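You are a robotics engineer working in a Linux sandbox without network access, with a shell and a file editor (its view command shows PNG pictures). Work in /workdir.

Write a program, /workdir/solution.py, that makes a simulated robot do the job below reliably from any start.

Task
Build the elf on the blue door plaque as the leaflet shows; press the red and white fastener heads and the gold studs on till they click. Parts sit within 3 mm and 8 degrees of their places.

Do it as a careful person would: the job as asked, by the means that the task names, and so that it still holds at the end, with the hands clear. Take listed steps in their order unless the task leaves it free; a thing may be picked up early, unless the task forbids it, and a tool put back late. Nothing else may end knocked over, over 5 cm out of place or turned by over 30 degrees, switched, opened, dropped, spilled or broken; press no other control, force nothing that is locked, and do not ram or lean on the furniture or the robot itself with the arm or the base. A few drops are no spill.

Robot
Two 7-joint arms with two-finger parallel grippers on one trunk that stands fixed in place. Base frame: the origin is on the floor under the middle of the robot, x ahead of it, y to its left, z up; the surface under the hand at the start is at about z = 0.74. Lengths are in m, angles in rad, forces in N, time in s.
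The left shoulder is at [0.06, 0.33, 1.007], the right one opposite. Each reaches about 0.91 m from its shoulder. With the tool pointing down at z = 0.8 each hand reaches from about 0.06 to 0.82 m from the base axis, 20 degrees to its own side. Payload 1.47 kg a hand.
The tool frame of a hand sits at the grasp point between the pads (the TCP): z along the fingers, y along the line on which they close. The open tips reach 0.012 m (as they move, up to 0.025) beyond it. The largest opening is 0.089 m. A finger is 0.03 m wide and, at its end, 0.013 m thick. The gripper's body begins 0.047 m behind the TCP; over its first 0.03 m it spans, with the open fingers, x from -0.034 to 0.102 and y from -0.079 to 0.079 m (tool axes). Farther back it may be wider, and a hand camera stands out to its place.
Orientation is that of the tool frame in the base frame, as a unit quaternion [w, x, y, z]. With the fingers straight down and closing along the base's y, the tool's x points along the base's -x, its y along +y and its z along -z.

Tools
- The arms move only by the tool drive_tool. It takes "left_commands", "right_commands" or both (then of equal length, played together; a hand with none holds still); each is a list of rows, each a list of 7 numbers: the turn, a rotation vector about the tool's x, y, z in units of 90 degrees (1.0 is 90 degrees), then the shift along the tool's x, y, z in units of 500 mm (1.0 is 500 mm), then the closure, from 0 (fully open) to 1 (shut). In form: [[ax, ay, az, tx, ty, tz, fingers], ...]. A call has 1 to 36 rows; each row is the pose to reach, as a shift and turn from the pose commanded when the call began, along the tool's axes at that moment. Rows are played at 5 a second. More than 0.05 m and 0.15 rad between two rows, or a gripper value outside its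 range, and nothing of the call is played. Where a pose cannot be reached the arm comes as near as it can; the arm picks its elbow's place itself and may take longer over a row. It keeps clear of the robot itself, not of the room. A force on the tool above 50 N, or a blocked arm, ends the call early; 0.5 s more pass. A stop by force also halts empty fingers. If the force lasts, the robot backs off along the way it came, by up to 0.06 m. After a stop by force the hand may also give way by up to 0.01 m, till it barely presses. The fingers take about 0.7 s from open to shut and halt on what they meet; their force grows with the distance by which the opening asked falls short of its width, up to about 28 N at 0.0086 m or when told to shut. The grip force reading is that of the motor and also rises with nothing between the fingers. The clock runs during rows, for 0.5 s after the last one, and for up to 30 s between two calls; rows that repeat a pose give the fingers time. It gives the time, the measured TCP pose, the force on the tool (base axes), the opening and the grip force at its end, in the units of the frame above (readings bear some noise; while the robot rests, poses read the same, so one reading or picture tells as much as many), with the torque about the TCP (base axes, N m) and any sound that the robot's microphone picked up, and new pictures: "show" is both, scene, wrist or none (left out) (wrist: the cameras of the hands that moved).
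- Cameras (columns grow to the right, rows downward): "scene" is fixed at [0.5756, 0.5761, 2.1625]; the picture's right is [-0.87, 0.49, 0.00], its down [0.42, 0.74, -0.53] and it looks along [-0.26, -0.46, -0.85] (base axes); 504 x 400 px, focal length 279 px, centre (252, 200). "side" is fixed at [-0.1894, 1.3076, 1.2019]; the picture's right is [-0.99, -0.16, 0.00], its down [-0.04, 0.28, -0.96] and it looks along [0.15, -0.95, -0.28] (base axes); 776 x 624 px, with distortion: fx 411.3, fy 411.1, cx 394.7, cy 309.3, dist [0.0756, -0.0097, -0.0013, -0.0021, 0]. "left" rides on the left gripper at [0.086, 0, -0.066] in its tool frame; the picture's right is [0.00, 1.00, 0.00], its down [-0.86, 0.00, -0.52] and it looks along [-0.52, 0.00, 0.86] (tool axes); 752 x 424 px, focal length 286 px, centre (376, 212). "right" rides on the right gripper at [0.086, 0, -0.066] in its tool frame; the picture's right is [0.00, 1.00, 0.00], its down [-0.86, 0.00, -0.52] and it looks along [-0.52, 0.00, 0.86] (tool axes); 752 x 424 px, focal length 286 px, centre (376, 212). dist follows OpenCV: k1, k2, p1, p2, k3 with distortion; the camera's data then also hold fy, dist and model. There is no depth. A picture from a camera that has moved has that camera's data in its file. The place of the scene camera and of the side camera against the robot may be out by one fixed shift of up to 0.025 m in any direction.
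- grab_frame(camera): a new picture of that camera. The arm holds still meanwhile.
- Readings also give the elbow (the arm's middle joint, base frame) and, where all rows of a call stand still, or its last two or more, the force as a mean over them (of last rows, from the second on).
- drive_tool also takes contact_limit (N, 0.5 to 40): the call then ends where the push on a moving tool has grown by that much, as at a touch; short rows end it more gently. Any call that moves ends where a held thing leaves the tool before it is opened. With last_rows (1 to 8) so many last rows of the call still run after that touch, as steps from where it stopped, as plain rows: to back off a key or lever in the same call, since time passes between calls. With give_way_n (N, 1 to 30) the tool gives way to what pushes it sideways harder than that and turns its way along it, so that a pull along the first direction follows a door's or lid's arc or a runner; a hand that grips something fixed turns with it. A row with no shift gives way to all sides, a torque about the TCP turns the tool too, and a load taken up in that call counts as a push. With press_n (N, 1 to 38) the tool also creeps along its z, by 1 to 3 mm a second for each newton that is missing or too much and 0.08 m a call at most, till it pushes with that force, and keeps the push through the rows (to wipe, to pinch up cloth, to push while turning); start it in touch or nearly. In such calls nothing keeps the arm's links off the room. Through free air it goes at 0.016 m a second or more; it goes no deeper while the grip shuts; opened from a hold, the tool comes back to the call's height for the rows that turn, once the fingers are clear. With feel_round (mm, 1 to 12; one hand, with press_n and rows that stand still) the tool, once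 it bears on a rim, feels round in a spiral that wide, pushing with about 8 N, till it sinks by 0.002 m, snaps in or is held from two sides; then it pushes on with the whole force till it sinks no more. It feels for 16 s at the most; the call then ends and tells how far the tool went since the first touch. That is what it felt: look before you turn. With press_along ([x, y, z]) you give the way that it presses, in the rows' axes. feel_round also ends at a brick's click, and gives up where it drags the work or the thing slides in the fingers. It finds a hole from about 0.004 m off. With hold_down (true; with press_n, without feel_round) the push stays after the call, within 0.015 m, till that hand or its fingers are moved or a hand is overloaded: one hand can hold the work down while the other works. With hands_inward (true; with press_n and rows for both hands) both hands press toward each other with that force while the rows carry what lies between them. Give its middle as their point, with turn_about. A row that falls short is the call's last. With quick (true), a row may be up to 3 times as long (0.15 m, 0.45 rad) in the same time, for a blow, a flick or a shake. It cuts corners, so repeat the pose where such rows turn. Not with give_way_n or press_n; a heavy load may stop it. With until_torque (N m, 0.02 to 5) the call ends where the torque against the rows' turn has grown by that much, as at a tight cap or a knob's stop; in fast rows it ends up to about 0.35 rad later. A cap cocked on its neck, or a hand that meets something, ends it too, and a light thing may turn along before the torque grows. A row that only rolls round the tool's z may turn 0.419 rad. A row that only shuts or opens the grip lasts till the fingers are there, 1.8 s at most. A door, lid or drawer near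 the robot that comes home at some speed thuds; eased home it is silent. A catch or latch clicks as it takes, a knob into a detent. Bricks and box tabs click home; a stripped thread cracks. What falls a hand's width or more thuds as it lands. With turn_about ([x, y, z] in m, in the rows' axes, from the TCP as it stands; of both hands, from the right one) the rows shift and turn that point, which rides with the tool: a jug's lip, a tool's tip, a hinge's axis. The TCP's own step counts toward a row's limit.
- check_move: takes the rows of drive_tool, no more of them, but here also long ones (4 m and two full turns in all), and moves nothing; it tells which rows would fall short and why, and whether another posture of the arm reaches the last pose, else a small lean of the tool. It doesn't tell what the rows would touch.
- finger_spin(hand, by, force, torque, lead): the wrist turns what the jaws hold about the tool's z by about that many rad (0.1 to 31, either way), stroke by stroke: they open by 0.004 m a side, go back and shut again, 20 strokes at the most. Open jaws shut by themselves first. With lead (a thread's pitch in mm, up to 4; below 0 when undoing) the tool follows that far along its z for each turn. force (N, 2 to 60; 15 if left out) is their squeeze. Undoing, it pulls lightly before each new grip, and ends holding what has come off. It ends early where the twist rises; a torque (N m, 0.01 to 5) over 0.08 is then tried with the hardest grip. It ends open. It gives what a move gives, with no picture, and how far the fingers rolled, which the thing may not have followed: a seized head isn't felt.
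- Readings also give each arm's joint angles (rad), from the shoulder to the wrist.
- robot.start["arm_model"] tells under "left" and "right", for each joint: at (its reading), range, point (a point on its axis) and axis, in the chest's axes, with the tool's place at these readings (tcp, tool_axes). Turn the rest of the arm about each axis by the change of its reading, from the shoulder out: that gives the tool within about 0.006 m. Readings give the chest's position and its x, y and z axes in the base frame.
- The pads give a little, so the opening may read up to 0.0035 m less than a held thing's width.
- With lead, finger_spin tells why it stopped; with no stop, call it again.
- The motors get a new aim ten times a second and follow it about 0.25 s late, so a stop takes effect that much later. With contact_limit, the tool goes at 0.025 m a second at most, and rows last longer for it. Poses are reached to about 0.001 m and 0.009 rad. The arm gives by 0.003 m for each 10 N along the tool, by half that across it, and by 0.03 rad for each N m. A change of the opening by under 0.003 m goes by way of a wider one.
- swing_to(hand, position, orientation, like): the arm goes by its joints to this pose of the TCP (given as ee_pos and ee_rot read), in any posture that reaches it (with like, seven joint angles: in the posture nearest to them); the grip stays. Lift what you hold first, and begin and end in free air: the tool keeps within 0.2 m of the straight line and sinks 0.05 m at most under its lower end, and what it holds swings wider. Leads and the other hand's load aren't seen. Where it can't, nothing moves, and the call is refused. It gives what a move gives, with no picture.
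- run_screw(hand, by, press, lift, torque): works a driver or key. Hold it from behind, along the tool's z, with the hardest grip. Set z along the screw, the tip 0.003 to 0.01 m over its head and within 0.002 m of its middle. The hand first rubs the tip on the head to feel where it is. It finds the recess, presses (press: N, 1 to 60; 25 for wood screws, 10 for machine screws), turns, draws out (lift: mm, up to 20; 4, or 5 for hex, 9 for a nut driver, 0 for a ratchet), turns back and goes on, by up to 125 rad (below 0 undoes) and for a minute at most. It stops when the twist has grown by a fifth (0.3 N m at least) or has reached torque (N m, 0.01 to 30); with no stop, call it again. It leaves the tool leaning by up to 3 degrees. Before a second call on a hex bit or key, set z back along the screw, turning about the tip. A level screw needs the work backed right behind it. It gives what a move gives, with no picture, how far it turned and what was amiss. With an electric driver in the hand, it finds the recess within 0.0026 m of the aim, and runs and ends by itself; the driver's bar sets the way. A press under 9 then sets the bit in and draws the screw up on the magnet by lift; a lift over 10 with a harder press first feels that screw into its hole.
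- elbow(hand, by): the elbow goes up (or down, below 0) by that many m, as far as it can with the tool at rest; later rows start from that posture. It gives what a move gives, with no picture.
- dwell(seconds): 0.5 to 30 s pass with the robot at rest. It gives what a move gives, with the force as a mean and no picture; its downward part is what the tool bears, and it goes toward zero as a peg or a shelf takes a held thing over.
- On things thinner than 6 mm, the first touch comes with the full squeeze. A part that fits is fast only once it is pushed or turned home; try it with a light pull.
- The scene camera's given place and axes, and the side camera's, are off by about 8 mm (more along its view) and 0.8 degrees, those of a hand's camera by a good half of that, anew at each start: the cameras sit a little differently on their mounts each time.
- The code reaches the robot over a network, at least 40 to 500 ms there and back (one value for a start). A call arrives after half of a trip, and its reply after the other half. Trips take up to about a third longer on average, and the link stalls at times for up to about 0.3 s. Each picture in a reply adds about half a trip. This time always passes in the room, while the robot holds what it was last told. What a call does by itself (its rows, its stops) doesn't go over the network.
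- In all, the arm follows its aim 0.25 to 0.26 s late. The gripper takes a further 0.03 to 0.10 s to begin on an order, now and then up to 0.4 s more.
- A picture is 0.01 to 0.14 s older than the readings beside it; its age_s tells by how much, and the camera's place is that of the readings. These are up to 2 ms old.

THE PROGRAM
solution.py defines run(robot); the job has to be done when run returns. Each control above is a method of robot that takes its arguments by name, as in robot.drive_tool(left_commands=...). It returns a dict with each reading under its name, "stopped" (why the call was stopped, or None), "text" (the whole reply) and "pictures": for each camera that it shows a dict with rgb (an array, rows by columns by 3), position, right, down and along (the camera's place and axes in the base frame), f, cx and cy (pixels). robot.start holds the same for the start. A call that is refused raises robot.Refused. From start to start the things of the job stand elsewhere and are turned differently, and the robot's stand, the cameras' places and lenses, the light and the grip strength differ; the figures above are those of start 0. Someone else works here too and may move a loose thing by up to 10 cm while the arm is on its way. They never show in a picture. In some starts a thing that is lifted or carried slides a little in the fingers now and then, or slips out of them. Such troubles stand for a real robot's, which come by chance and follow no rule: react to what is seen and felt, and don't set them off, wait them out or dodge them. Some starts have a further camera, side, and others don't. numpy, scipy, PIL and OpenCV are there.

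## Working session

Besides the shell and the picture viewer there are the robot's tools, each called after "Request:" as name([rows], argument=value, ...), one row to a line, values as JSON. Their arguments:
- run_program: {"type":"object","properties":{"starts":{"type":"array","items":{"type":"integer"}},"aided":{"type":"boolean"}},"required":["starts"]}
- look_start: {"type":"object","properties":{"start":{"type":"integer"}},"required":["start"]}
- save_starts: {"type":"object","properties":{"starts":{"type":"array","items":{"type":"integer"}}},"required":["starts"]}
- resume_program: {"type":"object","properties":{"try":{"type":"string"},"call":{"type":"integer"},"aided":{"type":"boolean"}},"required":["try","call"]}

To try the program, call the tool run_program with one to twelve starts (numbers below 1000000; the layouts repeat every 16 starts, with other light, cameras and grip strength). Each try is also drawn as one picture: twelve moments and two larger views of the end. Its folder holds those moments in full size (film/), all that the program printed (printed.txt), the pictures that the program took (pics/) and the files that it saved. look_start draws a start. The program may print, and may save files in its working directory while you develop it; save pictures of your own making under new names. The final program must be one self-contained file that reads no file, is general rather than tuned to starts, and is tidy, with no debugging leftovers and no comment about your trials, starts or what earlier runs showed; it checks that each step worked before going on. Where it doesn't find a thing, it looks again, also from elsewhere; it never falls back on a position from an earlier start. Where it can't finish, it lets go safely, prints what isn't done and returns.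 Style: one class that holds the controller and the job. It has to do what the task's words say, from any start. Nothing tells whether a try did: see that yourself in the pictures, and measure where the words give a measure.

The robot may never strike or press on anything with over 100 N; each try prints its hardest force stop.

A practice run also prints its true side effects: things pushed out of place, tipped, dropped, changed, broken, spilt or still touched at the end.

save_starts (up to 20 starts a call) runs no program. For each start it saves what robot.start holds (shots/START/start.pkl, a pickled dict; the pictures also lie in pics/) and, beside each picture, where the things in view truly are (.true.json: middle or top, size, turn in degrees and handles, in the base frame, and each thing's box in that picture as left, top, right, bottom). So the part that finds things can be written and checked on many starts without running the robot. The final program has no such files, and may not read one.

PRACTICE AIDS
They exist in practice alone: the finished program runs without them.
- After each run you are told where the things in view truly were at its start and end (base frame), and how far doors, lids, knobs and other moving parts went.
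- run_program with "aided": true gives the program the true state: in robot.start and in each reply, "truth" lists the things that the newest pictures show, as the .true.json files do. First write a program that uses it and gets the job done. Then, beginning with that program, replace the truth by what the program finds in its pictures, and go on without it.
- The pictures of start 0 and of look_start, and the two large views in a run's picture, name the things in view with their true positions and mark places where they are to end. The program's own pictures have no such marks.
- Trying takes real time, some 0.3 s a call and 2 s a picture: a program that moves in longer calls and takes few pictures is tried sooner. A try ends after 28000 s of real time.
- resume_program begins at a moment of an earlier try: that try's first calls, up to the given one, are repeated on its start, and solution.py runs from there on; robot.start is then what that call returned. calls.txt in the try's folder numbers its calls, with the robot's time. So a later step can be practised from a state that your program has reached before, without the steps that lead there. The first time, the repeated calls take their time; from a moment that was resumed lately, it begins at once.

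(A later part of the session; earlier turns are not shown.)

```bash
cd /workdir && ls && wc -l src/*.py exp/dbg.py
```

```text
build.py
exp
mont.py
pics
py
runs
sh.py
shots
show.py
solution.py
src
start0
v
    75 src/00_head.py
   129 src/05_data.py
   427 src/10_geometry.py
   153 src/15_caps.py
   239 src/17_table.py
   123 src/20_arm.py
   261 src/25_plan.py
   165 src/40_controller.py
   262 src/45_job.py
     4 src/50_run.py
    63 exp/dbg.py
  1901 total
```

```bash
cd /workdir && cat src/00_head.py src/20_arm.py src/40_controller.py
```

```text
"""Build the elf on the door plaque, in the leaflet's order.

Lengths are in m and angles in rad unless a comment says otherwise. Poses are 4x4 matrices. The plaque's frame has its
origin in the middle of the plaque's face, y toward the elf's head and z up. A flat part's frame lies in its printed
face.
"""
from itertools import chain, product
from types import SimpleNamespace as Record

import cv2
import numpy as np
from scipy.optimize import least_squares
from scipy.spatial import cKDTree
from scipy.spatial.transform import Rotation

MM = 0.001
DEG = np.pi / 180

# The robot.
SIDE = {"left": 1, "right": -1}
OTHER = {"left": "right", "right": "left"}
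DOWN = np.diag([-1.0, 1.0, -1.0])
FULL_OPENING = 0.089
PAD_HALF = 0.015
FINGER_THICK = 0.013
FINGER_GAP = 3.5 * MM
CAMERA_PLACE = np.array([0.086, 0.0, -0.066])
CAMERA_SLANT = 31 * DEG
SHOULDER = np.array([0.06, 0.33, 1.007])
REACH = 0.635
PARKING = np.array([0.46, 0.5, 0.98])
SWING_Z = 0.9
EASY_JOINTS = np.array([1.7, 2.0, 1.6, 3.05, 2.2, 2.9, 2.95])

# The kit.
TABLE_Z = 0.740
BOARD_Z = TABLE_Z + 6 * MM
FOAM_Z = TABLE_Z + 15 * MM
PLAQUE_Z = TABLE_Z + 14 * MM
PLAQUE_HALF = np.array([0.125, 0.165])
PLAQUE_BLUE = np.array([105, 122, 159])
PLAQUE_SEARCH = ((0.62, 0.03), (0.72, 0.03), (0.5, 0.03), (0.62, 0.18), (0.62, -0.15))
LEAFLET_HALF = 0.215
LEAFLET_LEAN = 30 * DEG
CLEAR_Z = PLAQUE_Z + 35 * MM
SURVEY_SPOTS = ((0.12, 0.22), (0.12, 0.44), (-0.11, 0.44), (-0.11, 0.22))
TABLE_HALF = np.array([0.3, 0.56])
THICK = 5.5 * MM
HOLE_RADIUS = 2.75 * MM
PEG_RADIUS = 2.4 * MM
CAP_RADIUS = 7 * MM
CAP_HEIGHT = 11 * MM
CAP_SOCKET = 6.2 * MM

# Pegs on the plaque's +x side, in mm: x, y and the height of the tip.
PEGS = {"shoulder": (31.0, 26.4, 17.7), "elbow": (67.65, 13.3, 17.7), "wrist": (80.4, -7.35, 13.0),
        "hip": (22.5, -49.15, 17.7), "knee": (32.6, -83.8, 17.7), "ankle": (38.2, -138.8, 17.7)}
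EYE_PEGS = ((-14.25, 64.6, 19.0), (9.85, 64.6, 19.0))

# Spacers on the plaque, in mm: the radius of those round a peg, and the middle, half sizes and height of the head's.
SPACERS = {"wrist": 9.5, "ankle": 12.5}
HEAD_SPACER = ((-3.5, 97.5), (20.0, 40.0), 11.3)

# Holes of the flat parts, in mm.
HOLES = {"sleeve": ((-19.45, 0), (19.45, 0)), "thigh": ((-18.05, 0), (18.05, 0)),
         "hand": ((67.55, 13.45), (80.55, -7.6)), "boot": ((32.6, -83.75), (38.2, -138.85)),
         "tunic": ((-31, 26.4), (31, 26.4), (-22.5, -49.15), (22.5, -49.15)), "head": ((-14.25, 64.6), (9.85, 64.6))}

# Raised knobs, in mm: middle, half sizes and height.
KNOBS = {"tunic": ((0.0, -32.3), (9.0, 7.0), 10.5), "head": ((-1.4, 53.6), (6.0, 6.0), 12.5)}

PAINT = {"card": (225, 222, 220), "green": (112, 174, 100), "pine": (64, 120, 100), "red": (218, 68, 38),
         "skin": (230, 190, 160), "orange": (240, 155, 50), "tan": (185, 152, 92), "black": (42, 42, 44),
         "hole": (55, 52, 50)}



# ---------------------------------------------------------------- the arms

def outward(hand, places):
    """The yaw that has the camera on the side away from the shoulder; the wrist's last joint is centred there."""
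    places = np.asarray(places)
    return np.arctan2(places[..., 1] - SIDE[hand] * SHOULDER[1], places[..., 0] - SHOULDER[0]) + np.pi


def unwound_angles(hand, tool):
    """Yaw, tilt and roll, with the yaw inside the range of the wrist's last joint."""
    angles, middle = tool_angles(tool), outward(hand, tool[:3, 3])
    angles[0] = middle + wrap(angles[0] - middle)
    return angles


def path(hand, stations, step):
    """Poses in short steps through the stations, the first left out."""
    poses = []
    for start, end in zip(stations, stations[1:]):
        angles, turn = unwound_angles(hand, start), unwound_angles(hand, end) - unwound_angles(hand, start)
        shift = end[:3, 3] - start[:3, 3]
        count = int(np.ceil(max(np.linalg.norm(shift) / step, np.linalg.norm(turn) / 0.13) - 1e-6))
        poses += [pose(tool_turn(*(angles + share * turn)), start[:3, 3] + share * shift)
                  for share in np.arange(1, count + 1) / max(count, 1)]
    return poses or [stations[-1]]


def row_for(start, target, closure):
    six = as_six(inv(start) @ target)
    return [*(six[3:] / (np.pi / 2)).tolist(), *(six[:3] / 0.5).tolist(), closure]


def arm_shape(hand, tools):
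    """How the arm stands at these tool poses with its elbow up: shoulder to wrist, the wrist's bend and its twist."""
    along = tools[..., :3, 2]
    flange = tools[..., :3, 3] - 0.247 * along - SHOULDER * (1, SIDE[hand], 1)
    forearm = unit(flange)
    for _ in range(3):
        across = unit(forearm - along * (forearm * along).sum(-1, keepdims=True))
        wrist = flange - 0.076 * across
        span = np.linalg.norm(wrist, axis=-1)
        droop = np.arccos(np.clip((0.3512 ** 2 + span ** 2 - 0.2977 ** 2) / (2 * 0.3512 * span), -1, 1))
        slope = (np.arcsin(wrist[..., 2] / span) - droop - 12.75 * DEG)[..., None]
        level = unit(wrist[..., :2])
        forearm = np.concatenate([level * np.cos(slope), np.sin(slope)], -1)
    above = np.concatenate([-level * np.sin(slope), np.cos(slope)], -1)
    bend = np.arccos((forearm * along).sum(-1))
    # A tool that points above the forearm's line gets there only by way of the straight wrist.
    bend = np.where(-(along * above).sum(-1) < -0.5 * np.sin(bend), -bend, bend)
    twist = np.arctan2((across * tools[..., :3, 1]).sum(-1), (across * tools[..., :3, 0]).sum(-1))
    return Record(span=span, bend=bend, twist=twist, bearing=np.arctan2(level[..., 1], level[..., 0]))


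def strain(hand, tools):
    """0 for a pose that the arm takes with ease, rising to 1 at its limits."""
    arm = arm_shape(hand, tools)
    yaw = wrap(np.arctan2(-tools[..., 0, 1], tools[..., 1, 1]) - outward(hand, tools[..., :3, 3]))
    return np.max([(arm.span - 0.60) / (REACH - 0.60), (0.24 - arm.span) / 0.04, (0.9 - arm.bend) / 0.62,
                   (np.maximum(abs(arm.twist), abs(yaw)) - 2.0) / 0.7, np.zeros_like(yaw)], 0)


def clear_of_table(tool, load=None):
    """The pose raised as far as needed for the fingers and their load to pass over all that lies on the table."""
    lowest = apply(tool, [(x, y, 0.025) for x, y in box((0, 0), (PAD_HALF, 0.02))])[:, 2].min()
    if load:
        lowest = min(lowest, apply(tool @ load.pose, load.shape.bottom)[:, 2].min())
    return raised(tool, max(CLEAR_Z - lowest, 0))


def route(hand, start, end, load, leaflet):
    """Poses through free air, bowed toward the shoulder where the straight way is out of reach or meets the leaflet."""
    direct = path(hand, (start, end), 0.045)
    halfway = direct[(len(direct) - 1) // 2]
    inward = np.r_[heading(outward(hand, halfway[:3, 3])), 0]
    ways = []
    for pull in (0, 0.04, 0.08, 0.14, 0.2) if len(direct) > 2 else (0,):
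        stations = (start, moved(halfway, pull * inward), end) if pull else (start, end)
        tools = np.array([clear_of_table(tool, load) for tool in path(hand, stations, 0.04)])
        trouble = 10 * max(strain(hand, tools).max() - max(strain(hand, np.array([start, end])).max(), 0.85), 0)
        if leaflet is not None:
            points = np.array([apply(tool, GRIPPER_SKIN) for tool in tools])
            trouble += 500 * max((leaflet_height(leaflet, points) + 0.01 - points[..., 2]).max(), 0)
        ways.append((trouble + 3 * pull, list(tools)))
    return min(ways, key=lambda way: way[0])[1]


def nearer_hand(place):
    return "left" if place[1] > 0 else "right"


def aim_camera(target, distance, yaw, tilt, off=0.0):
    """The tool pose whose camera sees a point from this distance, by the angle off toward the fingers."""
    turn = tool_turn(yaw, tilt)
    sight = np.array([-np.sin(CAMERA_SLANT - off), 0, np.cos(CAMERA_SLANT - off)])
    return pose(turn, np.asarray(target) - turn @ (CAMERA_PLACE + distance * sight))


def camera_pose(hand, target, distance, turn, tilt, off=0.0):
    """The easy pose from which the camera sees a point nearly as wished; turn counts from the outward yaw."""
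    options = [(turn + more, lean) for more in np.arange(-2, 2.1, 0.2) for lean in np.arange(-20, 56, 3) * DEG]
    aimed = np.array([aim_camera(target, distance, outward(hand, target) + yaw, lean, off) for yaw, lean in options])
    tools = np.array([clear_of_table(tool) for tool in aimed])
    costs = [0.25 * abs(yaw - turn) + 1.2 * abs(lean - tilt) for yaw, lean in options] + 10 * (tools - aimed)[:, 2, 3]
    load = strain(hand, tools)
    return tools[np.argmin(costs + 0.6 * load ** 2 + 10 * (load > 0.9))]


def fit_mount(sightings, level=None):
    """The camera's offset on its mount and the plaque's pose that explain all sightings, and their scatter in px."""
    rough = sightings[0][1].pose
    start = flat_pose(*rough[:3, 3], yaw_of(rough))

    def residuals(values):
        plaque = start @ nudge(values[6:])
        errors = [(project(Record(camera=view.given @ nudge(values), f=view.f, centre=view.centre),
                           apply(plaque, seen.points)) - seen.pixels).ravel() for view, seen in sightings]
        touch = [] if level is None else [(plaque[2, 3] - level) / (0.1 * MM)]
        return np.concatenate(errors + [values[:6] / 0.01, touch])

    fit = least_squares(residuals, np.zeros(12), x_scale=MM, loss="soft_l1", f_scale=1.0)
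    return nudge(fit.x), start @ nudge(fit.x[6:]), np.sqrt(np.mean(fit.fun ** 2))


# ---------------------------------------------------------------- the robot and its job

class ElfBuilder:
    """Drives both arms and builds the elf. A step that goes wrong raises RuntimeError and is then tried anew."""

    def __init__(self, robot):
        self.robot = robot
        self.reply = robot.start
        self.opening = {hand: FULL_OPENING for hand in SIDE}
        self.mount = {hand: np.eye(4) for hand in SIDE}
        self.shift = {hand: np.zeros(3) for hand in SIDE}
        self.gain = {hand: np.ones(3, np.float32) for hand in SIDE}
        self.parked = set()
        self.plaque = self.leaflet = self.grid = self.ground = None
        self.steps = make_steps()
        self.loose = []
        self.load = None
        self.failures = []
        self.last_place = None
        self.searches = 0

    # ------------------------------------------------------------ moving

    def tool(self, hand):
        """The tool's measured pose, in the frame that both arms agree on."""
        w, x, y, z = self.reply[hand + "_ee_rot"]
        return pose(Rotation.from_quat((x, y, z, w)).as_matrix(), self.reply[hand + "_ee_pos"] + self.shift[hand])

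    def width(self, hand):
        return self.reply[hand + "_gripper_width"]

    def force(self, hand):
        return np.array(self.reply[hand + "_force"])

    def drive(self, hand, poses, opening=None, **options):
        """Play these poses as rows. Tells whether the arm went all the way."""
        if opening is not None:
            self.opening[hand] = opening
        closure = float(np.clip(1 - self.opening[hand] / FULL_OPENING, 0, 1))
        start = self.tool(hand)
        for first in range(0, len(poses), 20):
            batch = poses[first:first + 20]
            rows = [row_for(start, target, closure) for target in batch]
            self.reply = self.robot.drive_tool(**{hand + "_commands": rows}, **options)
            if self.reply["stopped"] or "out of reach" in self.reply["text"]:
                return False
            start = batch[-1]
        return True

    def move(self, hand, *targets, opening=None, step=0.045, rest=1, **options):
        poses = path(hand, (self.tool(hand),) + targets, step)
        return self.drive(hand, poses + poses[-1:] * rest, opening, **options)

    def ease(self, hand, target, step=4 * MM, **options):
        """A short move under force control, which also lands closer to its aim than a plain one."""
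        return self.move(hand, target, step=step, **{"give_way_n": 15, **options})

    def set_opening(self, hand, opening):
        self.drive(hand, [self.tool(hand)] * 2, opening)

    def joints(self, hand):
        return np.array(self.reply[hand + "_joint angles"])

    def raise_elbow(self, hand):
        """Swing in place to the posture with the elbow up, from which no joint's end is near."""
        tool = self.tool(hand)
        self.move(hand, raised(tool, max(SWING_Z - tool[2, 3], 0)))
        tool = self.tool(hand)
        arm, joints = arm_shape(hand, tool), self.joints(hand)
        like = np.array([-SIDE[hand] * arm.bearing, 0.2, 0, joints[3], 0, abs(arm.bend), SIDE[hand] * arm.twist])
        x, y, z, w = Rotation.from_matrix(tool[:3, :3]).as_quat()
        self.reply = self.robot.swing_to(hand=hand, position=(tool[:3, 3] - self.shift[hand]).tolist(),
                                         orientation=[w, x, y, z], like=like.tolist())

    def rise(self, hand):
        """Go straight up till the hand and its load are clear of all that lies on the table."""
        tool = self.tool(hand)
        clear = clear_of_table(tool, self.load_of(hand))
        if clear[2, 3] - tool[2, 3] > 2 * MM:
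            self.move(hand, clear, step=0.015, rest=0)

    def travel(self, hand, target, opening=None):
        """Go through free air to a pose, or to just above it if it is too low to be reached that way."""
        self.parked.discard(hand)
        self.rise(hand)
        for attempt in range(3):
            self.check_load(hand)
            poses = route(hand, self.tool(hand), target, self.load_of(hand), self.leaflet)
            arrived = self.drive(hand, poses + poses[-1:] * 2, opening)
            self.check_load(hand)
            if self.reply["stopped"]:
                raise RuntimeError(self.reply["stopped"])
            if arrived and (attempt or (abs(self.joints(hand)) < EASY_JOINTS).all()):
                return
            self.raise_elbow(hand)
        raise RuntimeError(f"the {hand} arm doesn't get to its place")

    def park(self, hand):
        if hand not in self.parked:
            place = PARKING * (1, SIDE[hand], 1)
            self.travel(hand, pose(tool_turn(outward(hand, place), 0), place))
            self.parked.add(hand)

    # ------------------------------------------------------------ looking

    def view_from(self, hand, picture):
        axes = Rotation.from_matrix(np.stack([picture[name] for name in ("right", "down", "along")], 1)).as_matrix()
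        given = pose(axes, picture["position"] + self.shift[hand])
        view = Record(hand=hand, rgb=picture["rgb"] * self.gain[hand], f=picture["f"], given=given,
                      centre=np.array([picture["cx"], picture["cy"]]) - 0.5, camera=given @ self.mount[hand],
                      tool=self.tool(hand), opening=self.width(hand))
        view.free = free_mask(view)
        return view

    def look(self, hand):
        return self.view_from(hand, self.robot.grab_frame(camera=hand)["pictures"][hand])

    def look_from(self, hand, tool):
        self.park(OTHER[hand])
        self.travel(hand, tool, FULL_OPENING)
        return self.look(hand)

    def look_at(self, hand, target, distance, turn=0.0, tilt=CAMERA_SLANT):
        return self.look_from(hand, camera_pose(hand, target, distance, turn, tilt))

    def look_closely(self, hand, target, distance, turn=0.0):
        """Two pictures of a spot, from left and right of it."""
        tool = camera_pose(hand, target, distance, turn, 18 * DEG, 6 * DEG)
        return [self.look_from(hand, moved(tool, side * 0.05 * tool[:3, 1])) for side in (-1, 1)]

    def find_plaque(self, views=()):
        """The plaque's pose, from these pictures or else from new ones."""
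        fresh = (self.look_at(hand, np.array([x, y, PLAQUE_Z]), 0.32) for x, y in PLAQUE_SEARCH for hand in SIDE)
        for view in chain(views, fresh):
            seen = plaque_from_flakes(view)
            if seen:
                return flat_pose(*seen.pose[:2, 3], PLAQUE_Z, yaw_of(seen.pose))
        raise RuntimeError("the plaque isn't to be seen")

    def calibrate(self, hand):
        """Find on the plaque how the hand's camera sits on its mount and renders colours, and the arm's offset."""
        views = [self.look_at(hand, self.plaque[:3, 3], distance, turn, tilt * DEG) for distance, turn, tilt in (
            (0.3, 0, 31), (0.25, -1.3, 10), (0.22, 0, 0), (0.25, 1.3, 10), (0.22, 0, 42))]
        plaque, scatter = self.plaque, np.inf
        for slack in (30 * MM, 6 * MM):
            sightings = [(view, seen) for view in views if (seen := plaque_from_flakes(view, plaque, slack))]
            if len(sightings) < 4:
                break
            self.mount[hand], plaque, scatter = fit_mount(sightings)
            for view in views:
                view.camera = view.given @ self.mount[hand]
        if scatter > 0.6:
            raise RuntimeError(f"the {hand} camera's pictures of the plaque don't agree")
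        if not self.shift[OTHER[hand]].any():
            self.plaque = flat_pose(*plaque[:2, 3], PLAQUE_Z, yaw_of(plaque))
        shift = self.plaque[:3, 3] - plaque[:3, 3]
        spots = apply(plaque, circle((0, -0.005), 0.012, 8))
        gain = np.float32(PLAQUE_BLUE / np.median([sample(view.rgb, project(view, spots)) for view in views], (0, 1)))
        self.shift[hand] += shift
        self.gain[hand] *= gain
        for view in views:
            view.rgb, view.camera = view.rgb * gain, moved(view.camera, shift)
        return views
```

```bash
cd /workdir && cat src/25_plan.py src/45_job.py src/50_run.py
```

```text
# ---------------------------------------------------------------- the leaflet's steps

def peg_tip(name, side):
    return np.array(PEGS[name]) * (side, 1, 1) * MM


def make_steps():
    """The seats on the plaque, grouped by the leaflet's steps. slide is how far a thing goes down its pegs."""
    drawings = {drawing.name: drawing for drawing in DRAWINGS}
    sides = ((1, "right"), (-1, "left"))

    def link(kind, upper, lower, side, word):
        start, end = peg_tip(upper, side), peg_tip(lower, side)
        place = flat_pose(*(start + end)[:2] / 2, THICK, np.arctan2(end[1] - start[1], end[0] - start[0]))
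        return Record(name=f"{word} {kind}", shape=drawings[kind], pose=place, slide=start[2], done=False)

    def cover(name, drawing, floor=THICK, tip=peg_tip("hip", 1)[2]):
        return Record(name=name, shape=drawing, pose=flat_pose(*drawing.origin, floor + THICK, 0), slide=tip - floor,
                      done=False)

    def cap(colour, peg, side, word):
        place = pose(None, peg_tip(peg, side) + (0, 0, CAP_HEIGHT / 2 - CAP_SOCKET))
        return Record(name=f"{CAPS[colour].name} at the {word} {peg}", shape=CAPS[colour], pose=place, slide=CAP_SOCKET,
                      done=False)

    return [[link(*joints, *side) for joints in (("thigh", "hip", "knee"), ("sleeve", "shoulder", "elbow"))
             for side in sides],
            [cover("tunic", drawings["tunic"])],
            [cover(f"{word} {kind}", drawings[kind + (" (mirrored)" if side < 0 else "")])
             for kind in ("boot", "hand") for side, word in sides],
            [cap(*joint, *side) for joint in (("red", "shoulder"), ("red", "hip"), ("white", "elbow"), ("white", "knee"),
                                              ("gold", "ankle")) for side in sides],
            [cover("head", drawings["head"], HEAD_SPACER[2] * MM, EYE_PEGS[0][2] * MM)]]


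def make_fittings():
    """Points that cover the tops of the plaque's pegs and spacers."""
    tips = [peg_tip(name, side) for name in PEGS for side in (-1, 1)] + list(np.array(EYE_PEGS) * MM)
    middle, half, height = (np.array(value) * MM for value in HEAD_SPACER)
    return np.vstack([face(circle(tip[:2], PEG_RADIUS), tip[2]) for tip in tips] + [face(box(middle, half), height)]
                     + [face(circle(peg_tip(name, side)[:2], radius * MM), THICK)
                        for name, radius in SPACERS.items() for side in (-1, 1)])


FITTINGS = make_fittings()


# ---------------------------------------------------------------- grips

def bundle(grips):
    tools, widths, costs = map(np.array, zip(*grips))
    return Record(tools=tools, widths=widths, costs=costs)


def part_grips(drawing):
    """Tool poses in a flat part's frame where the pads meet opposite edges of it, or of its knob, squarely."""
    top = drawing.knob.height if drawing.knob else 0.0
    depths = (top - 3.5 * MM, top - 5 * MM) if drawing.knob else (4.4 * MM, 3.0 * MM)
    outline = along_outline(drawing.knob.outline if drawing.knob else drawing.outline, 0.2 * MM)
    grips = []
    for yaw in np.arange(0, 360, 10) * DEG:
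        # along points to the camera's side of the tool, across is the line on which the fingers close.
        along, across = -heading(yaw), heading(yaw + np.pi / 2)
        places = np.arange((outline @ along).min(), (outline @ along).max(), MM)
        slices = abs(outline @ along - places[:, None]) < 0.6 * MM
        high, low = (side * np.where(slices, side * outline @ across, -1).max(1) for side in (1, -1))
        slant = np.maximum(*(abs(np.gradient(cv2.blur(edge, (1, 3))[:, 0], MM)) for edge in (high, low)))
        square = (slant < 0.22) & (high - low < FULL_OPENING - 4 * FINGER_GAP) & (high - low > 8 * MM)
        for tilt, depth in product(np.array((-20, 0, 15, 30, 45)) * DEG, depths):
            # The pad's stretch beside its lowest corner that lies lower than the part's top.
            slope = max(np.tan(abs(tilt)), 1e-3)
            ends = np.array([-depth * slope, min(depth / slope, 2 * PAD_HALF * np.cos(tilt))]) * (-1 if tilt < 0 else 1)
            firm = ends * (1 - 2 * MM / depth) if tilt else ends + (3 * MM, -3 * MM)
            for corner in np.arange(places[0] - 0.03, places[-1] + 0.03, (6 if tilt == 0 else 2) * MM):
                touched, held = ((places >= corner + min(span)) & (places <= corner + max(span)) for span in (ends, firm))
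                if not (held & square).any():
                    continue
                far, near = high[touched].max(), low[touched].min()
                contacts = places[held & square & (high - low > far - near - 0.4 * MM)]
                if not len(contacts):
                    continue
                turn = tool_turn(yaw, tilt)
                tip = np.r_[corner * along + (far + near) / 2 * across, top - depth]
                tool = pose(turn, tip - turn @ (PAD_HALF * (1 if tilt < 0 else -1), 0, tip_depth(far - near)))
                lever = abs(contacts - (drawing.middle if drawing.knob else np.zeros(2)) @ along).min()
                aside = abs(contacts.mean() - corner - firm.mean()) / np.ptp(firm)
                grips.append((tool, far - near, lever / 0.03 + 0.6 * (depth != depths[0]) + aside
                              + 0.8 * abs(tilt - 10 * DEG) + 2 * slant[np.isin(places, contacts)].min()))
    return bundle(grips)


def cap_grips():
    """Tool poses in a cap's frame where the pads hold its straight side, from above, beside or below."""
    side = np.c_[np.zeros(14), np.zeros(14), np.linspace(-5.25, 1.25, 14) * MM]
    tip, grips = tip_depth(2 * CAP_RADIUS), []
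    for tilt, aside, depth in product(np.arange(-180, 180, 10) * DEG, np.array((-11, -9, -7, -4, 0, 4, 7, 9, 11)) * MM,
                                      np.arange(-1, 10) * MM):
        turn = tool_turn(0, tilt)
        tool = pose(turn, -turn @ (aside, 0, tip - depth))
        # The pads must reach past the cap's axis to both sides, or they would squeeze it out.
        points = apply(inv(tool), side + np.array([-2 * MM, 2 * MM])[:, None, None] * (1, 0, 0))
        overlap = 0.5 * MM * ((abs(points[..., 0]) < PAD_HALF) & (points[..., 2] < tip)).all(0).sum()
        if overlap >= 2.5 * MM:
            grips.append((tool, 2 * CAP_RADIUS, 0.4 * max(5.5 * MM - overlap, 0) / MM + abs(aside) / 0.05
                          + 0.4 * abs(np.sin(tilt - 5 * DEG))))
    return bundle(grips)


def grips_of(shape):
    shape.grips = shape.grips or (part_grips(shape) if shape.flat else cap_grips())
    return shape.grips


def alike(shape, at):
    """The poses in which a thing looks just as it does at this one."""
    count = 24 if not shape.flat else 2 if shape.symmetric else 1
    return [at @ flat_pose(0, 0, 0, 2 * np.pi * turn / count) for turn in range(count)]


def underside(shape, at):
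    return apply(at, shape.bottom)[:, 2].min()


# ---------------------------------------------------------------- room for the hand

# Points on a finger, as its x, its distance out from the pad and its distance back from the tip.
FINGER_CORNERS = np.array([(x, y, 0) for x in (-15, 15) for y in (1, 16.5)]) * MM
FINGER_SKIN = np.array([(x, y, 0) for x in range(-15, 16, 3) for y in (1, 5, 9, 13, 16.5)]
                       + [(x, y + 0.35 * back * (y > 9), back) for x in (-15, 15) for y in (2, 9, 16.5)
                          for back in (3, 7, 12, 18, 25, 32)]
                       + [(x, 16.5 + 0.35 * back, back) for x in (-9, -3, 3, 9) for back in (7, 14, 22)]) * MM
GRIPPER_SKIN = np.array([(x, y, z) for y in np.linspace(-79, 79, 9)
                         for x, z in ((-34, -47), (0, -47), (34, -47), (68, -47), (102, -47), (-34, -77))]
                        + [(118, y, -80) for y in (-25, 0, 25)]
                        + [(*rim, z) for rim in circle((0, 0), 55, 8) for z in (-130, -200)]) * MM


def make_relief(grid, ground, plaque, leaflet, things):
    """How high the table and all on it stand, also widened by several margins."""
    ground = ground.copy()
    fill(ground, cells(grid, apply(plaque, box((0, 0), PLAQUE_HALF))), PLAQUE_Z)
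    heights = np.maximum(ground, leaflet_height(leaflet, grid.xy), dtype=np.float32)
    points = np.vstack([apply(plaque, FITTINGS)] + [apply(thing.pose, thing.shape.top) for thing in things])
    np.maximum.at(heights, cell_index(grid, points), points[:, 2])
    return Record(grid=grid, ground=ground, plaque=plaque, taken=cv2.dilate(np.uint8(heights > ground), disc(6)) > 0,
                  widened=[cv2.dilate(heights, kernel) for kernel in (disc(1), disc(2), disc(4), np.ones((25, 25)))])


def finger_points(tools, widths, skin):
    local = np.stack(np.broadcast_arrays(skin[:, 0], widths[:, None] / 2 + skin[:, 1],
                                         tip_depth(widths)[:, None] - skin[:, 2]), -1)
    return np.concatenate([local, local * (1, -1, 1)], 1) @ tools[:, :3, :3].transpose(0, 2, 1) + tools[:, None, :3, 3]


def crowding(relief, tools, widths, skin):
    """How tight it is for the hand at these poses: 0 with room all round, infinite where it would collide."""
    points = finger_points(tools, widths, skin)
    index = cell_index(relief.grid, points)
    close, near, wide = ((heights[index] - points[..., 2]).max(1) / MM for heights in relief.widened[:3])
    cost = np.where(close > 0.8, np.inf, 2 * np.clip(close + 0.7, 0, None) + 2.5 * (near > 0.8) + 0.7 * (wide > 0.8))
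    if skin is FINGER_SKIN:
        points = GRIPPER_SKIN @ tools[:, :3, :3].transpose(0, 2, 1) + tools[:, None, :3, 3]
        body = (relief.widened[3][cell_index(relief.grid, points)] - points[..., 2]).max(1) / MM
        cost += np.where(body > -4, np.inf, np.clip(body + 12, 0, None) / 8)
    return cost


def hold_costs(relief, grips, places):
    """For each hand and grip, the cost of holding a thing at the best of these places, and that place's number."""
    best, which = np.full((2, len(grips.tools)), np.inf), np.zeros((2, len(grips.tools)), int)
    for number, place in enumerate(places):
        tools = place.pose @ grips.tools
        index = np.flatnonzero((tools[:, 2, 2] < -0.4) & (abs(tools[:, 2, 1]) < 0.55))
        for skin in (FINGER_CORNERS, FINGER_SKIN):
            cost = crowding(relief, tools[index], grips.widths[index], skin)
            index, cost = index[cost < np.inf], cost[cost < np.inf]
        loads = np.array([strain(hand, tools[index]) for hand in SIDE])
        cost = np.where(loads < 1, cost + 2 * loads ** 2 + place.cost, np.inf)
        which[:, index] = np.where(cost < best[:, index], number, which[:, index])
        best[:, index] = np.minimum(cost, best[:, index])
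    return best, which


# ---------------------------------------------------------------- planning a move

REGRIP_COST = 3.0


def seat_places(plaque, seats):
    """Where a thing may be let go on these seats: a flat part may also be left to slide the last bit by itself."""
    return [Record(pose=raised(at, lift * MM), cost=0.35 * lift * seat.shape.flat, seat=seat, aim=at)
            for seat in seats for at in alike(seat.shape, plaque @ seat.pose)
            for lift in ((0.5, 2.5, 5) if seat.shape.flat else (-0.3,))]


def free_places(relief, shape):
    """Some poses, well apart, in which a thing could be laid down on the plaque or next to it."""
    spots = ground_grid(relief.plaque[:3, 3], (0.13, 0.26), 0.015).xy.reshape(-1, 2)
    footprint = shape.top[::7, :2] - shape.middle if shape.flat else face(circle((0, 0), 0.024), 0)[::7, :2]
    places = []
    for yaw in np.arange(0, 180 if shape.flat and shape.symmetric else 360, 30) * DEG:
        turn = flat_pose(0, 0, 0, yaw)
        index = cell_index(relief.grid, spots[:, None] + apply(turn, footprint)[:, :2])
        levels = relief.ground[index]
        costs = np.ptp(levels, axis=1) / (4 * MM if shape.flat else 0.1 * MM) + (levels.max(1) < PLAQUE_Z - MM) * 3.0
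        costs = np.where(relief.taken[index].any(1) | (costs > (4 if shape.flat else 1)), np.inf, costs)
        for _ in range(5):
            number = np.argmin(costs + np.linalg.norm(spots - (0.55, 0), axis=1))
            if costs[number] < np.inf:
                at = moved(turn @ pose(None, (*-shape.middle, 0)), (*spots[number], levels[number].max()))
                places.append(Record(pose=at, cost=costs[number]))
                costs[np.linalg.norm(spots - spots[number], axis=1) < 0.07] = np.inf
    return places


def rests_for(relief, shape, flips):
    """Ways to lay a thing down for a new grip: each has the poses to let go in and those to take it up from."""
    def laid(place, slope, drop, cost):
        at = place.pose @ cap_pose((0, 0, 0), 0, slope * DEG)
        at = raised(at, place.pose[2, 3] - underside(shape, at) + drop * MM)
        return [Record(pose=at @ flat_pose(0, 0, 0, spin), cost=place.cost + cost, seat=None)
                for spin in ((0, np.pi) if not shape.flat or shape.symmetric else (0,))]

    rests = []
    for place in free_places(relief, shape):
        # A cap that is let go at a slant falls onto its base, or onto its side.
        standing = [(0, 0.3, 0)] + [(0, 2.0, 1)] * shape.flat + [(15, 0.5, 0.5), (15, 2.5, 1.2)] * flips
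        lying = [(90, 0.5, 0), (105, 0.5, 0.3), (105, 2.5, 1.0)]
        for ways in [standing] + [lying] * flips:
            rests.append(Record(down=[way for values in ways for way in laid(place, *values)],
                                up=laid(place, ways[0][0], 0, 0)))
    return rests


def plan_move(relief, thing, goals, failures, most=3):
    """The hand, grip and place for the next move of a thing toward one of the goals, with up to so many regrips."""
    grips = grips_of(thing.shape)
    sources = [Record(pose=at, cost=0.0) for at in alike(thing.shape, thing.pose)]
    first, source = hold_costs(relief, grips, sources)
    tools = np.array([place.pose for place in sources])[source] @ grips.tools
    for failure in failures:
        first += 3 * ((np.linalg.norm(tools[..., :3, 3] - failure[:3, 3], axis=-1) < 0.02)
                      & (abs(tools[..., :3, 1] @ failure[:3, 1]) > 0.9))
    onward, which = hold_costs(relief, grips, goals)
    places = list(goals)
    if most and (first + grips.costs + onward).min() > REGRIP_COST + 2 and first.min() < np.inf:
        rests = rests_for(relief, thing.shape, not thing.shape.flat and bool(slope_of(thing.pose) > np.pi / 4))
        for rest in rests:
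            rest.take, rest.lay = hold_costs(relief, grips, rest.up)[0], hold_costs(relief, grips, rest.down)
            rest.number = len(places)
            places += rest.down
        for _ in range(most):
            for rest, value in [(rest, (rest.take + grips.costs + onward).min()) for rest in rests]:
                cost = rest.lay[0] + REGRIP_COST + value
                which, onward = np.where(cost < onward, rest.number + rest.lay[1], which), np.minimum(cost, onward)
    costs = first + grips.costs + onward
    hand, grip = np.unravel_index(costs.argmin(), costs.shape)
    return Record(cost=costs.min(), hand=list(SIDE)[hand], grip=grips.tools[grip], width=grips.widths[grip],
                  source=sources[source[hand, grip]].pose, place=places[which[hand, grip]])

    # ------------------------------------------------------------ keeping track of the things

    def open_seats(self):
        return [seat for seat in chain(*self.steps) if not seat.done]

    def seated(self):
        return [Record(shape=seat.shape, pose=self.plaque @ seat.pose) for seat in chain(*self.steps) if seat.done]

    def relief(self, without=None):
        things = self.seated() + [thing for thing in self.loose if thing is not without]
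        return make_relief(self.grid, self.ground, self.plaque, self.leaflet, things)

    def survey(self):
        """Set up both hands' cameras and map the table."""
        views = [self.view_from(hand, self.robot.start["pictures"][hand]) for hand in SIDE]
        for hand in SIDE:
            self.raise_elbow(hand)
        self.plaque, views = self.find_plaque(views), []
        for hand in SIDE:
            views += self.calibrate(hand)
            views += [self.look_at(hand, self.plaque[:3, 3] + (x, SIDE[hand] * y, 0), 0.28) for x, y in SURVEY_SPOTS]
        self.last_place = self.plaque[:3, 3]
        self.leaflet = find_leaflet(views, self.plaque)
        self.grid = ground_grid(self.last_place + (0.09, 0, 0), (0.42, 0.72), MM)
        self.ground = np.full(self.grid.shape, TABLE_Z, np.float32)
        for board in find_boards(views, self.plaque):
            fill(self.ground, cells(self.grid, board), BOARD_Z)
        self.update(views, self.last_place + (0.03, 0, 0), TABLE_HALF)

    def update(self, views, middle, half):
        """Take what these pictures show for all that lies loose in a stretch of the table."""
        def within(thing):
            place = place_of(thing)
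            return (abs(place - middle)[:2] < half).all() and any(sees(view, place) for view in views)

        fixed = self.seated() + [thing for thing in self.loose if thing.shape.flat and not within(thing)]
        parts = [fit for thing in self.loose if thing.shape.flat and within(thing) and (fit := confirm(views, thing))]
        wanted = [seat.shape for seat in self.open_seats() if seat.shape.flat]
        for part in parts:
            wanted = without_one(wanted, part.shape)
        parts += find_parts(views, wanted, middle, half, fixed + parts)
        caps = find_caps(views, middle, half + 0.012, fixed + parts, self.plaque, self.leaflet)
        self.loose = [thing for thing in self.loose if not within(thing)
                      and (thing.shape.flat or all(distance(thing, cap) > 0.011 for cap in caps))] + parts + caps
        patch = ground_grid(self.grid.xy[cell_index(self.grid, middle)], half, MM)
        foam, shown = find_foam(views, patch, fixed + parts + caps)
        index = cell_index(self.grid, patch.xy[shown])
        self.ground[index] = np.where(self.ground[index] > TABLE_Z + MM, np.where(foam[shown], FOAM_Z, BOARD_Z), TABLE_Z)

    def candidates(self, seats):
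        """The loose things that could go on these seats; of each shape only the surest, as many as are needed."""
        things = sorted(self.loose, key=lambda thing: -thing.score)
        return [thing for number, thing in enumerate(things) if sum(other.shape is thing.shape for other in things[:number])
                < sum(seat.shape is thing.shape for seat in seats)]

    def look_round(self, place, turn=0.0):
        self.update(self.look_closely(nearer_hand(place), place, 0.24, turn), place, 0.13)

    def search(self, seats):
        """Look over the table, each time from other sides, till something for these seats turns up."""
        turn = (0.0, 0.8, -0.8)[self.searches % 3]
        self.searches += 1
        spots = [self.plaque[:3, 3] + (x, y, 0) for x in (-0.11, 0.11) for y in (-0.42, -0.21, 0, 0.21, 0.42)]
        for spot in [self.last_place] + sorted(spots, key=lambda spot: np.linalg.norm(spot - self.last_place)):
            self.look_round(spot, turn)
            if self.candidates(seats):
                return
        raise RuntimeError(f"no {seats[0].shape.name} is to be seen")

    def inspect(self, hand, thing):
        """Look closely at a loose thing and at what lies round it."""
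        self.last_place = place_of(thing)
        views = self.look_closely(hand, self.last_place, 0.21 if thing.shape.flat and thing.shape.knob else 0.16)
        self.update(views, self.last_place, 0.1)
        near = [other for other in self.loose if other.shape is thing.shape and distance(other, thing) < 0.02]
        found = confirm(views, min(near, key=lambda other: distance(other, thing)) if near else thing)
        if not found:
            self.loose = [other for other in self.loose if not any(other is ghost for ghost in near)]
            raise RuntimeError(f"the {thing.shape.name} isn't where it was")
        found.views = views
        self.loose = [other for other in self.loose if distance(other, found) > 8 * MM] + [found]
        return found

    # ------------------------------------------------------------ handling one thing

    def load_of(self, hand):
        return self.load if self.load and self.load.hand == hand else None

    def check_load(self, hand):
        load = self.load_of(hand)
        if load and self.width(hand) < 0.5 * load.width:
            self.load, self.last_place = None, np.r_[self.tool(hand)[:2, 3], PLAQUE_Z]
            raise RuntimeError(f"the {load.shape.name} slipped out of the fingers")

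    def tool_for(self, at):
        """The tool's pose that brings the load to this pose."""
        return at @ inv(self.load.pose)

    def pick_up(self, thing, move):
        hand, shape = move.hand, thing.shape
        self.park(OTHER[hand])
        self.travel(hand, raised(move.source @ move.grip, 0.055), move.width + 2 * FINGER_GAP)
        source = last_check(self.look(hand), thing, move.source)
        if source is None:
            raise RuntimeError(f"the {shape.name} has moved")
        target = source @ move.grip
        up = unit((0, 0, 1) - target[:3, 1] * target[2, 1])
        self.failures.append(target)
        if self.ease(hand, moved(target, 0.012 * up), step=0.01, contact_limit=4, rest=0):
            self.ease(hand, target, step=2.5 * MM, contact_limit=3)
        if self.tool(hand)[2, 3] - target[2, 3] > 1.6 * MM:
            raise RuntimeError(f"the fingers don't get down beside the {shape.name}")
        self.set_opening(hand, 0)
        if abs(self.width(hand) - move.width) > (4 if shape.flat else 1.5) * MM:
            self.set_opening(hand, max(self.width(hand), move.width) + 2 * FINGER_GAP)
            raise RuntimeError(f"the fingers have no proper hold of the {shape.name}")
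        held = inv(self.tool(hand)) @ source
        held[1, 3] = inv(move.grip)[1, 3]
        self.load = Record(hand=hand, shape=shape, pose=held, width=self.width(hand), source=source)
        self.loose = [other for other in self.loose if other is not thing]
        self.move(hand, moved(self.tool(hand), 0.012 * up), step=4 * MM, rest=0)
        self.rise(hand)
        self.check_load(hand)
        self.failures.pop()

    def let_go(self):
        hand, self.load = self.load.hand, None
        self.set_opening(hand, self.width(hand) + 2 * FINGER_GAP)
        self.rise(hand)

    def lay_down(self, at):
        """Lay the load down loose; gives it as a loose thing."""
        hand, load = self.load.hand, self.load
        self.travel(hand, self.tool_for(at))
        if self.ease(hand, self.tool_for(raised(at, 8 * MM)), step=0.01, contact_limit=4, rest=0):
            self.ease(hand, self.tool_for(at), step=2.5 * MM, contact_limit=3)
        self.check_load(hand)
        self.loose.append(Record(shape=load.shape, pose=self.tool(hand) @ load.pose, score=1.0))
        self.let_go()
        return self.loose[-1]

    def put_on(self, place):
        """Bring the load down the pegs of its seat; a cap is pressed on till it clicks."""
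        hand, seat = self.load.hand, place.seat
        for attempt in range(3):
            self.travel(hand, self.tool_for(place.aim))
            view = self.look(hand)
            self.load.pose = inv(view.tool) @ measure_load(view, self.load)
            plaque = refine_plaque(view, self.plaque)
            aim = place.aim if plaque is None else plaque @ inv(self.plaque) @ place.aim
            lift = place.pose[2, 3] - place.aim[2, 3]
            self.ease(hand, self.tool_for(raised(aim, seat.slide + 2 * MM)), step=5 * MM)
            self.check_load(hand)
            if self.slide_down(aim, lift, seat.slide) if seat.shape.flat else self.press_on(aim, attempt):
                seat.done = True
                self.let_go()
                return
        raise RuntimeError(f"the {seat.name} doesn't go on")

    def height_over(self, aim):
        self.check_load(self.load.hand)
        return (self.tool(self.load.hand) @ self.load.pose)[2, 3] - aim[2, 3]

    def slide_down(self, aim, lift, slide):
        self.ease(self.load.hand, self.tool_for(raised(aim, lift)), step=2 * MM, contact_limit=6, give_way_n=2)
        return self.height_over(aim) < min(lift + 3 * MM, slide - 2 * MM, 6 * MM)

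    def press_on(self, aim, attempt):
        hand = self.load.hand
        for limit in (6, 12):
            deeper = raised(self.tool(hand), -self.height_over(aim) - limit * 0.3 * MM - MM)
            self.ease(hand, deeper, step=MM, contact_limit=limit, give_way_n=1)
            if "snap" in self.reply["text"]:
                return True
            if self.height_over(aim) > CAP_SOCKET - 2 * MM:
                return False
        return False

    def plan(self, thing, seats, most=3):
        goals = seat_places(self.plaque, [seat for seat in seats if seat.shape is thing.shape])
        return plan_move(self.relief(thing), thing, goals, self.failures, most)

    def fit_one(self, seats):
        """Bring the thing that is easiest to take onto one of these seats, with regrips where they are needed."""
        if not self.candidates(seats):
            self.search(seats)
        move, thing = min(((self.plan(thing, seats, 0), thing) for thing in self.candidates(seats)),
                          key=lambda option: option[0].cost)
        hand = move.hand if move.cost < np.inf else nearer_hand(place_of(thing))
        for _ in range(6):
            thing = self.inspect(hand, thing)
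            move = self.plan(thing, seats)
            if move.cost == np.inf:
                raise RuntimeError(f"there is no way to take the {thing.shape.name} to its seat")
            self.pick_up(thing, move)
            if move.place.seat:
                return self.put_on(move.place)
            thing, hand = self.lay_down(move.place.pose), move.hand
        raise RuntimeError(f"the {thing.shape.name} doesn't come to lie as it should")

    def recover(self):
        """After trouble: lay down what is still held, get clear, and look at the place anew."""
        if self.load:
            load, relief = self.load, self.relief()
            places = [place for rest in rests_for(relief, load.shape, False) for place in rest.down]
            costs, which = hold_costs(relief, bundle([(inv(load.pose), load.width, 0)]), places)
            side = list(SIDE).index(load.hand)
            self.lay_down(places[which[side, 0]].pose if costs[side, 0] < np.inf else load.source)
        else:
            for hand in SIDE:
                self.rise(hand)
            self.look_round(self.last_place)

    # ------------------------------------------------------------ the job

    def check_seats(self, seats):
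        """See whether the things sit on these seats; those that don't count as open again."""
        middle = apply(self.plaque, np.mean([seat.pose @ (*seat.shape.middle, 0, 1) for seat in seats], 0)[:3])
        views = self.look_closely(nearer_hand(middle), middle, 0.23)
        for seat in seats:
            seat.done = seat.done and sits(views, seat.shape, self.plaque @ seat.pose)
            if not seat.done:
                print(f"The {seat.name} doesn't sit as it should.")
        if not all(seat.done for seat in seats):
            self.update(views, middle, 0.16)

    def do_step(self, seats):
        """Fill the seats of one of the leaflet's steps. Tells whether all are filled and have been seen to be."""
        troubled = False
        for _ in range(2 * len(seats) + 10):
            try:
                if troubled:
                    self.recover()
                    troubled = False
                if all(seat.done for seat in seats):
                    self.check_seats(seats)
                    if all(seat.done for seat in seats):
                        return True
                self.fit_one([seat for seat in seats if not seat.done])
            except (RuntimeError, self.robot.Refused) as trouble:
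                print(f"Trying anew: {trouble}.")
                troubled = True
        return False

    def clear_hands(self):
        if self.load:
            self.lay_down(self.load.source)
        for hand in SIDE:
            self.park(hand)

    def build(self):
        try:
            self.survey()
            for seats in self.steps:
                if not self.do_step(seats):
                    break
            self.clear_hands()
        except (RuntimeError, self.robot.Refused) as trouble:
            print(f"Giving up: {trouble}.")
        missing = [seat.name for seat in self.open_seats()]
        print(f"Not done: {', '.join(missing)}." if missing else "The elf is built.")


def run(robot):
    ElfBuilder(robot).build()
```

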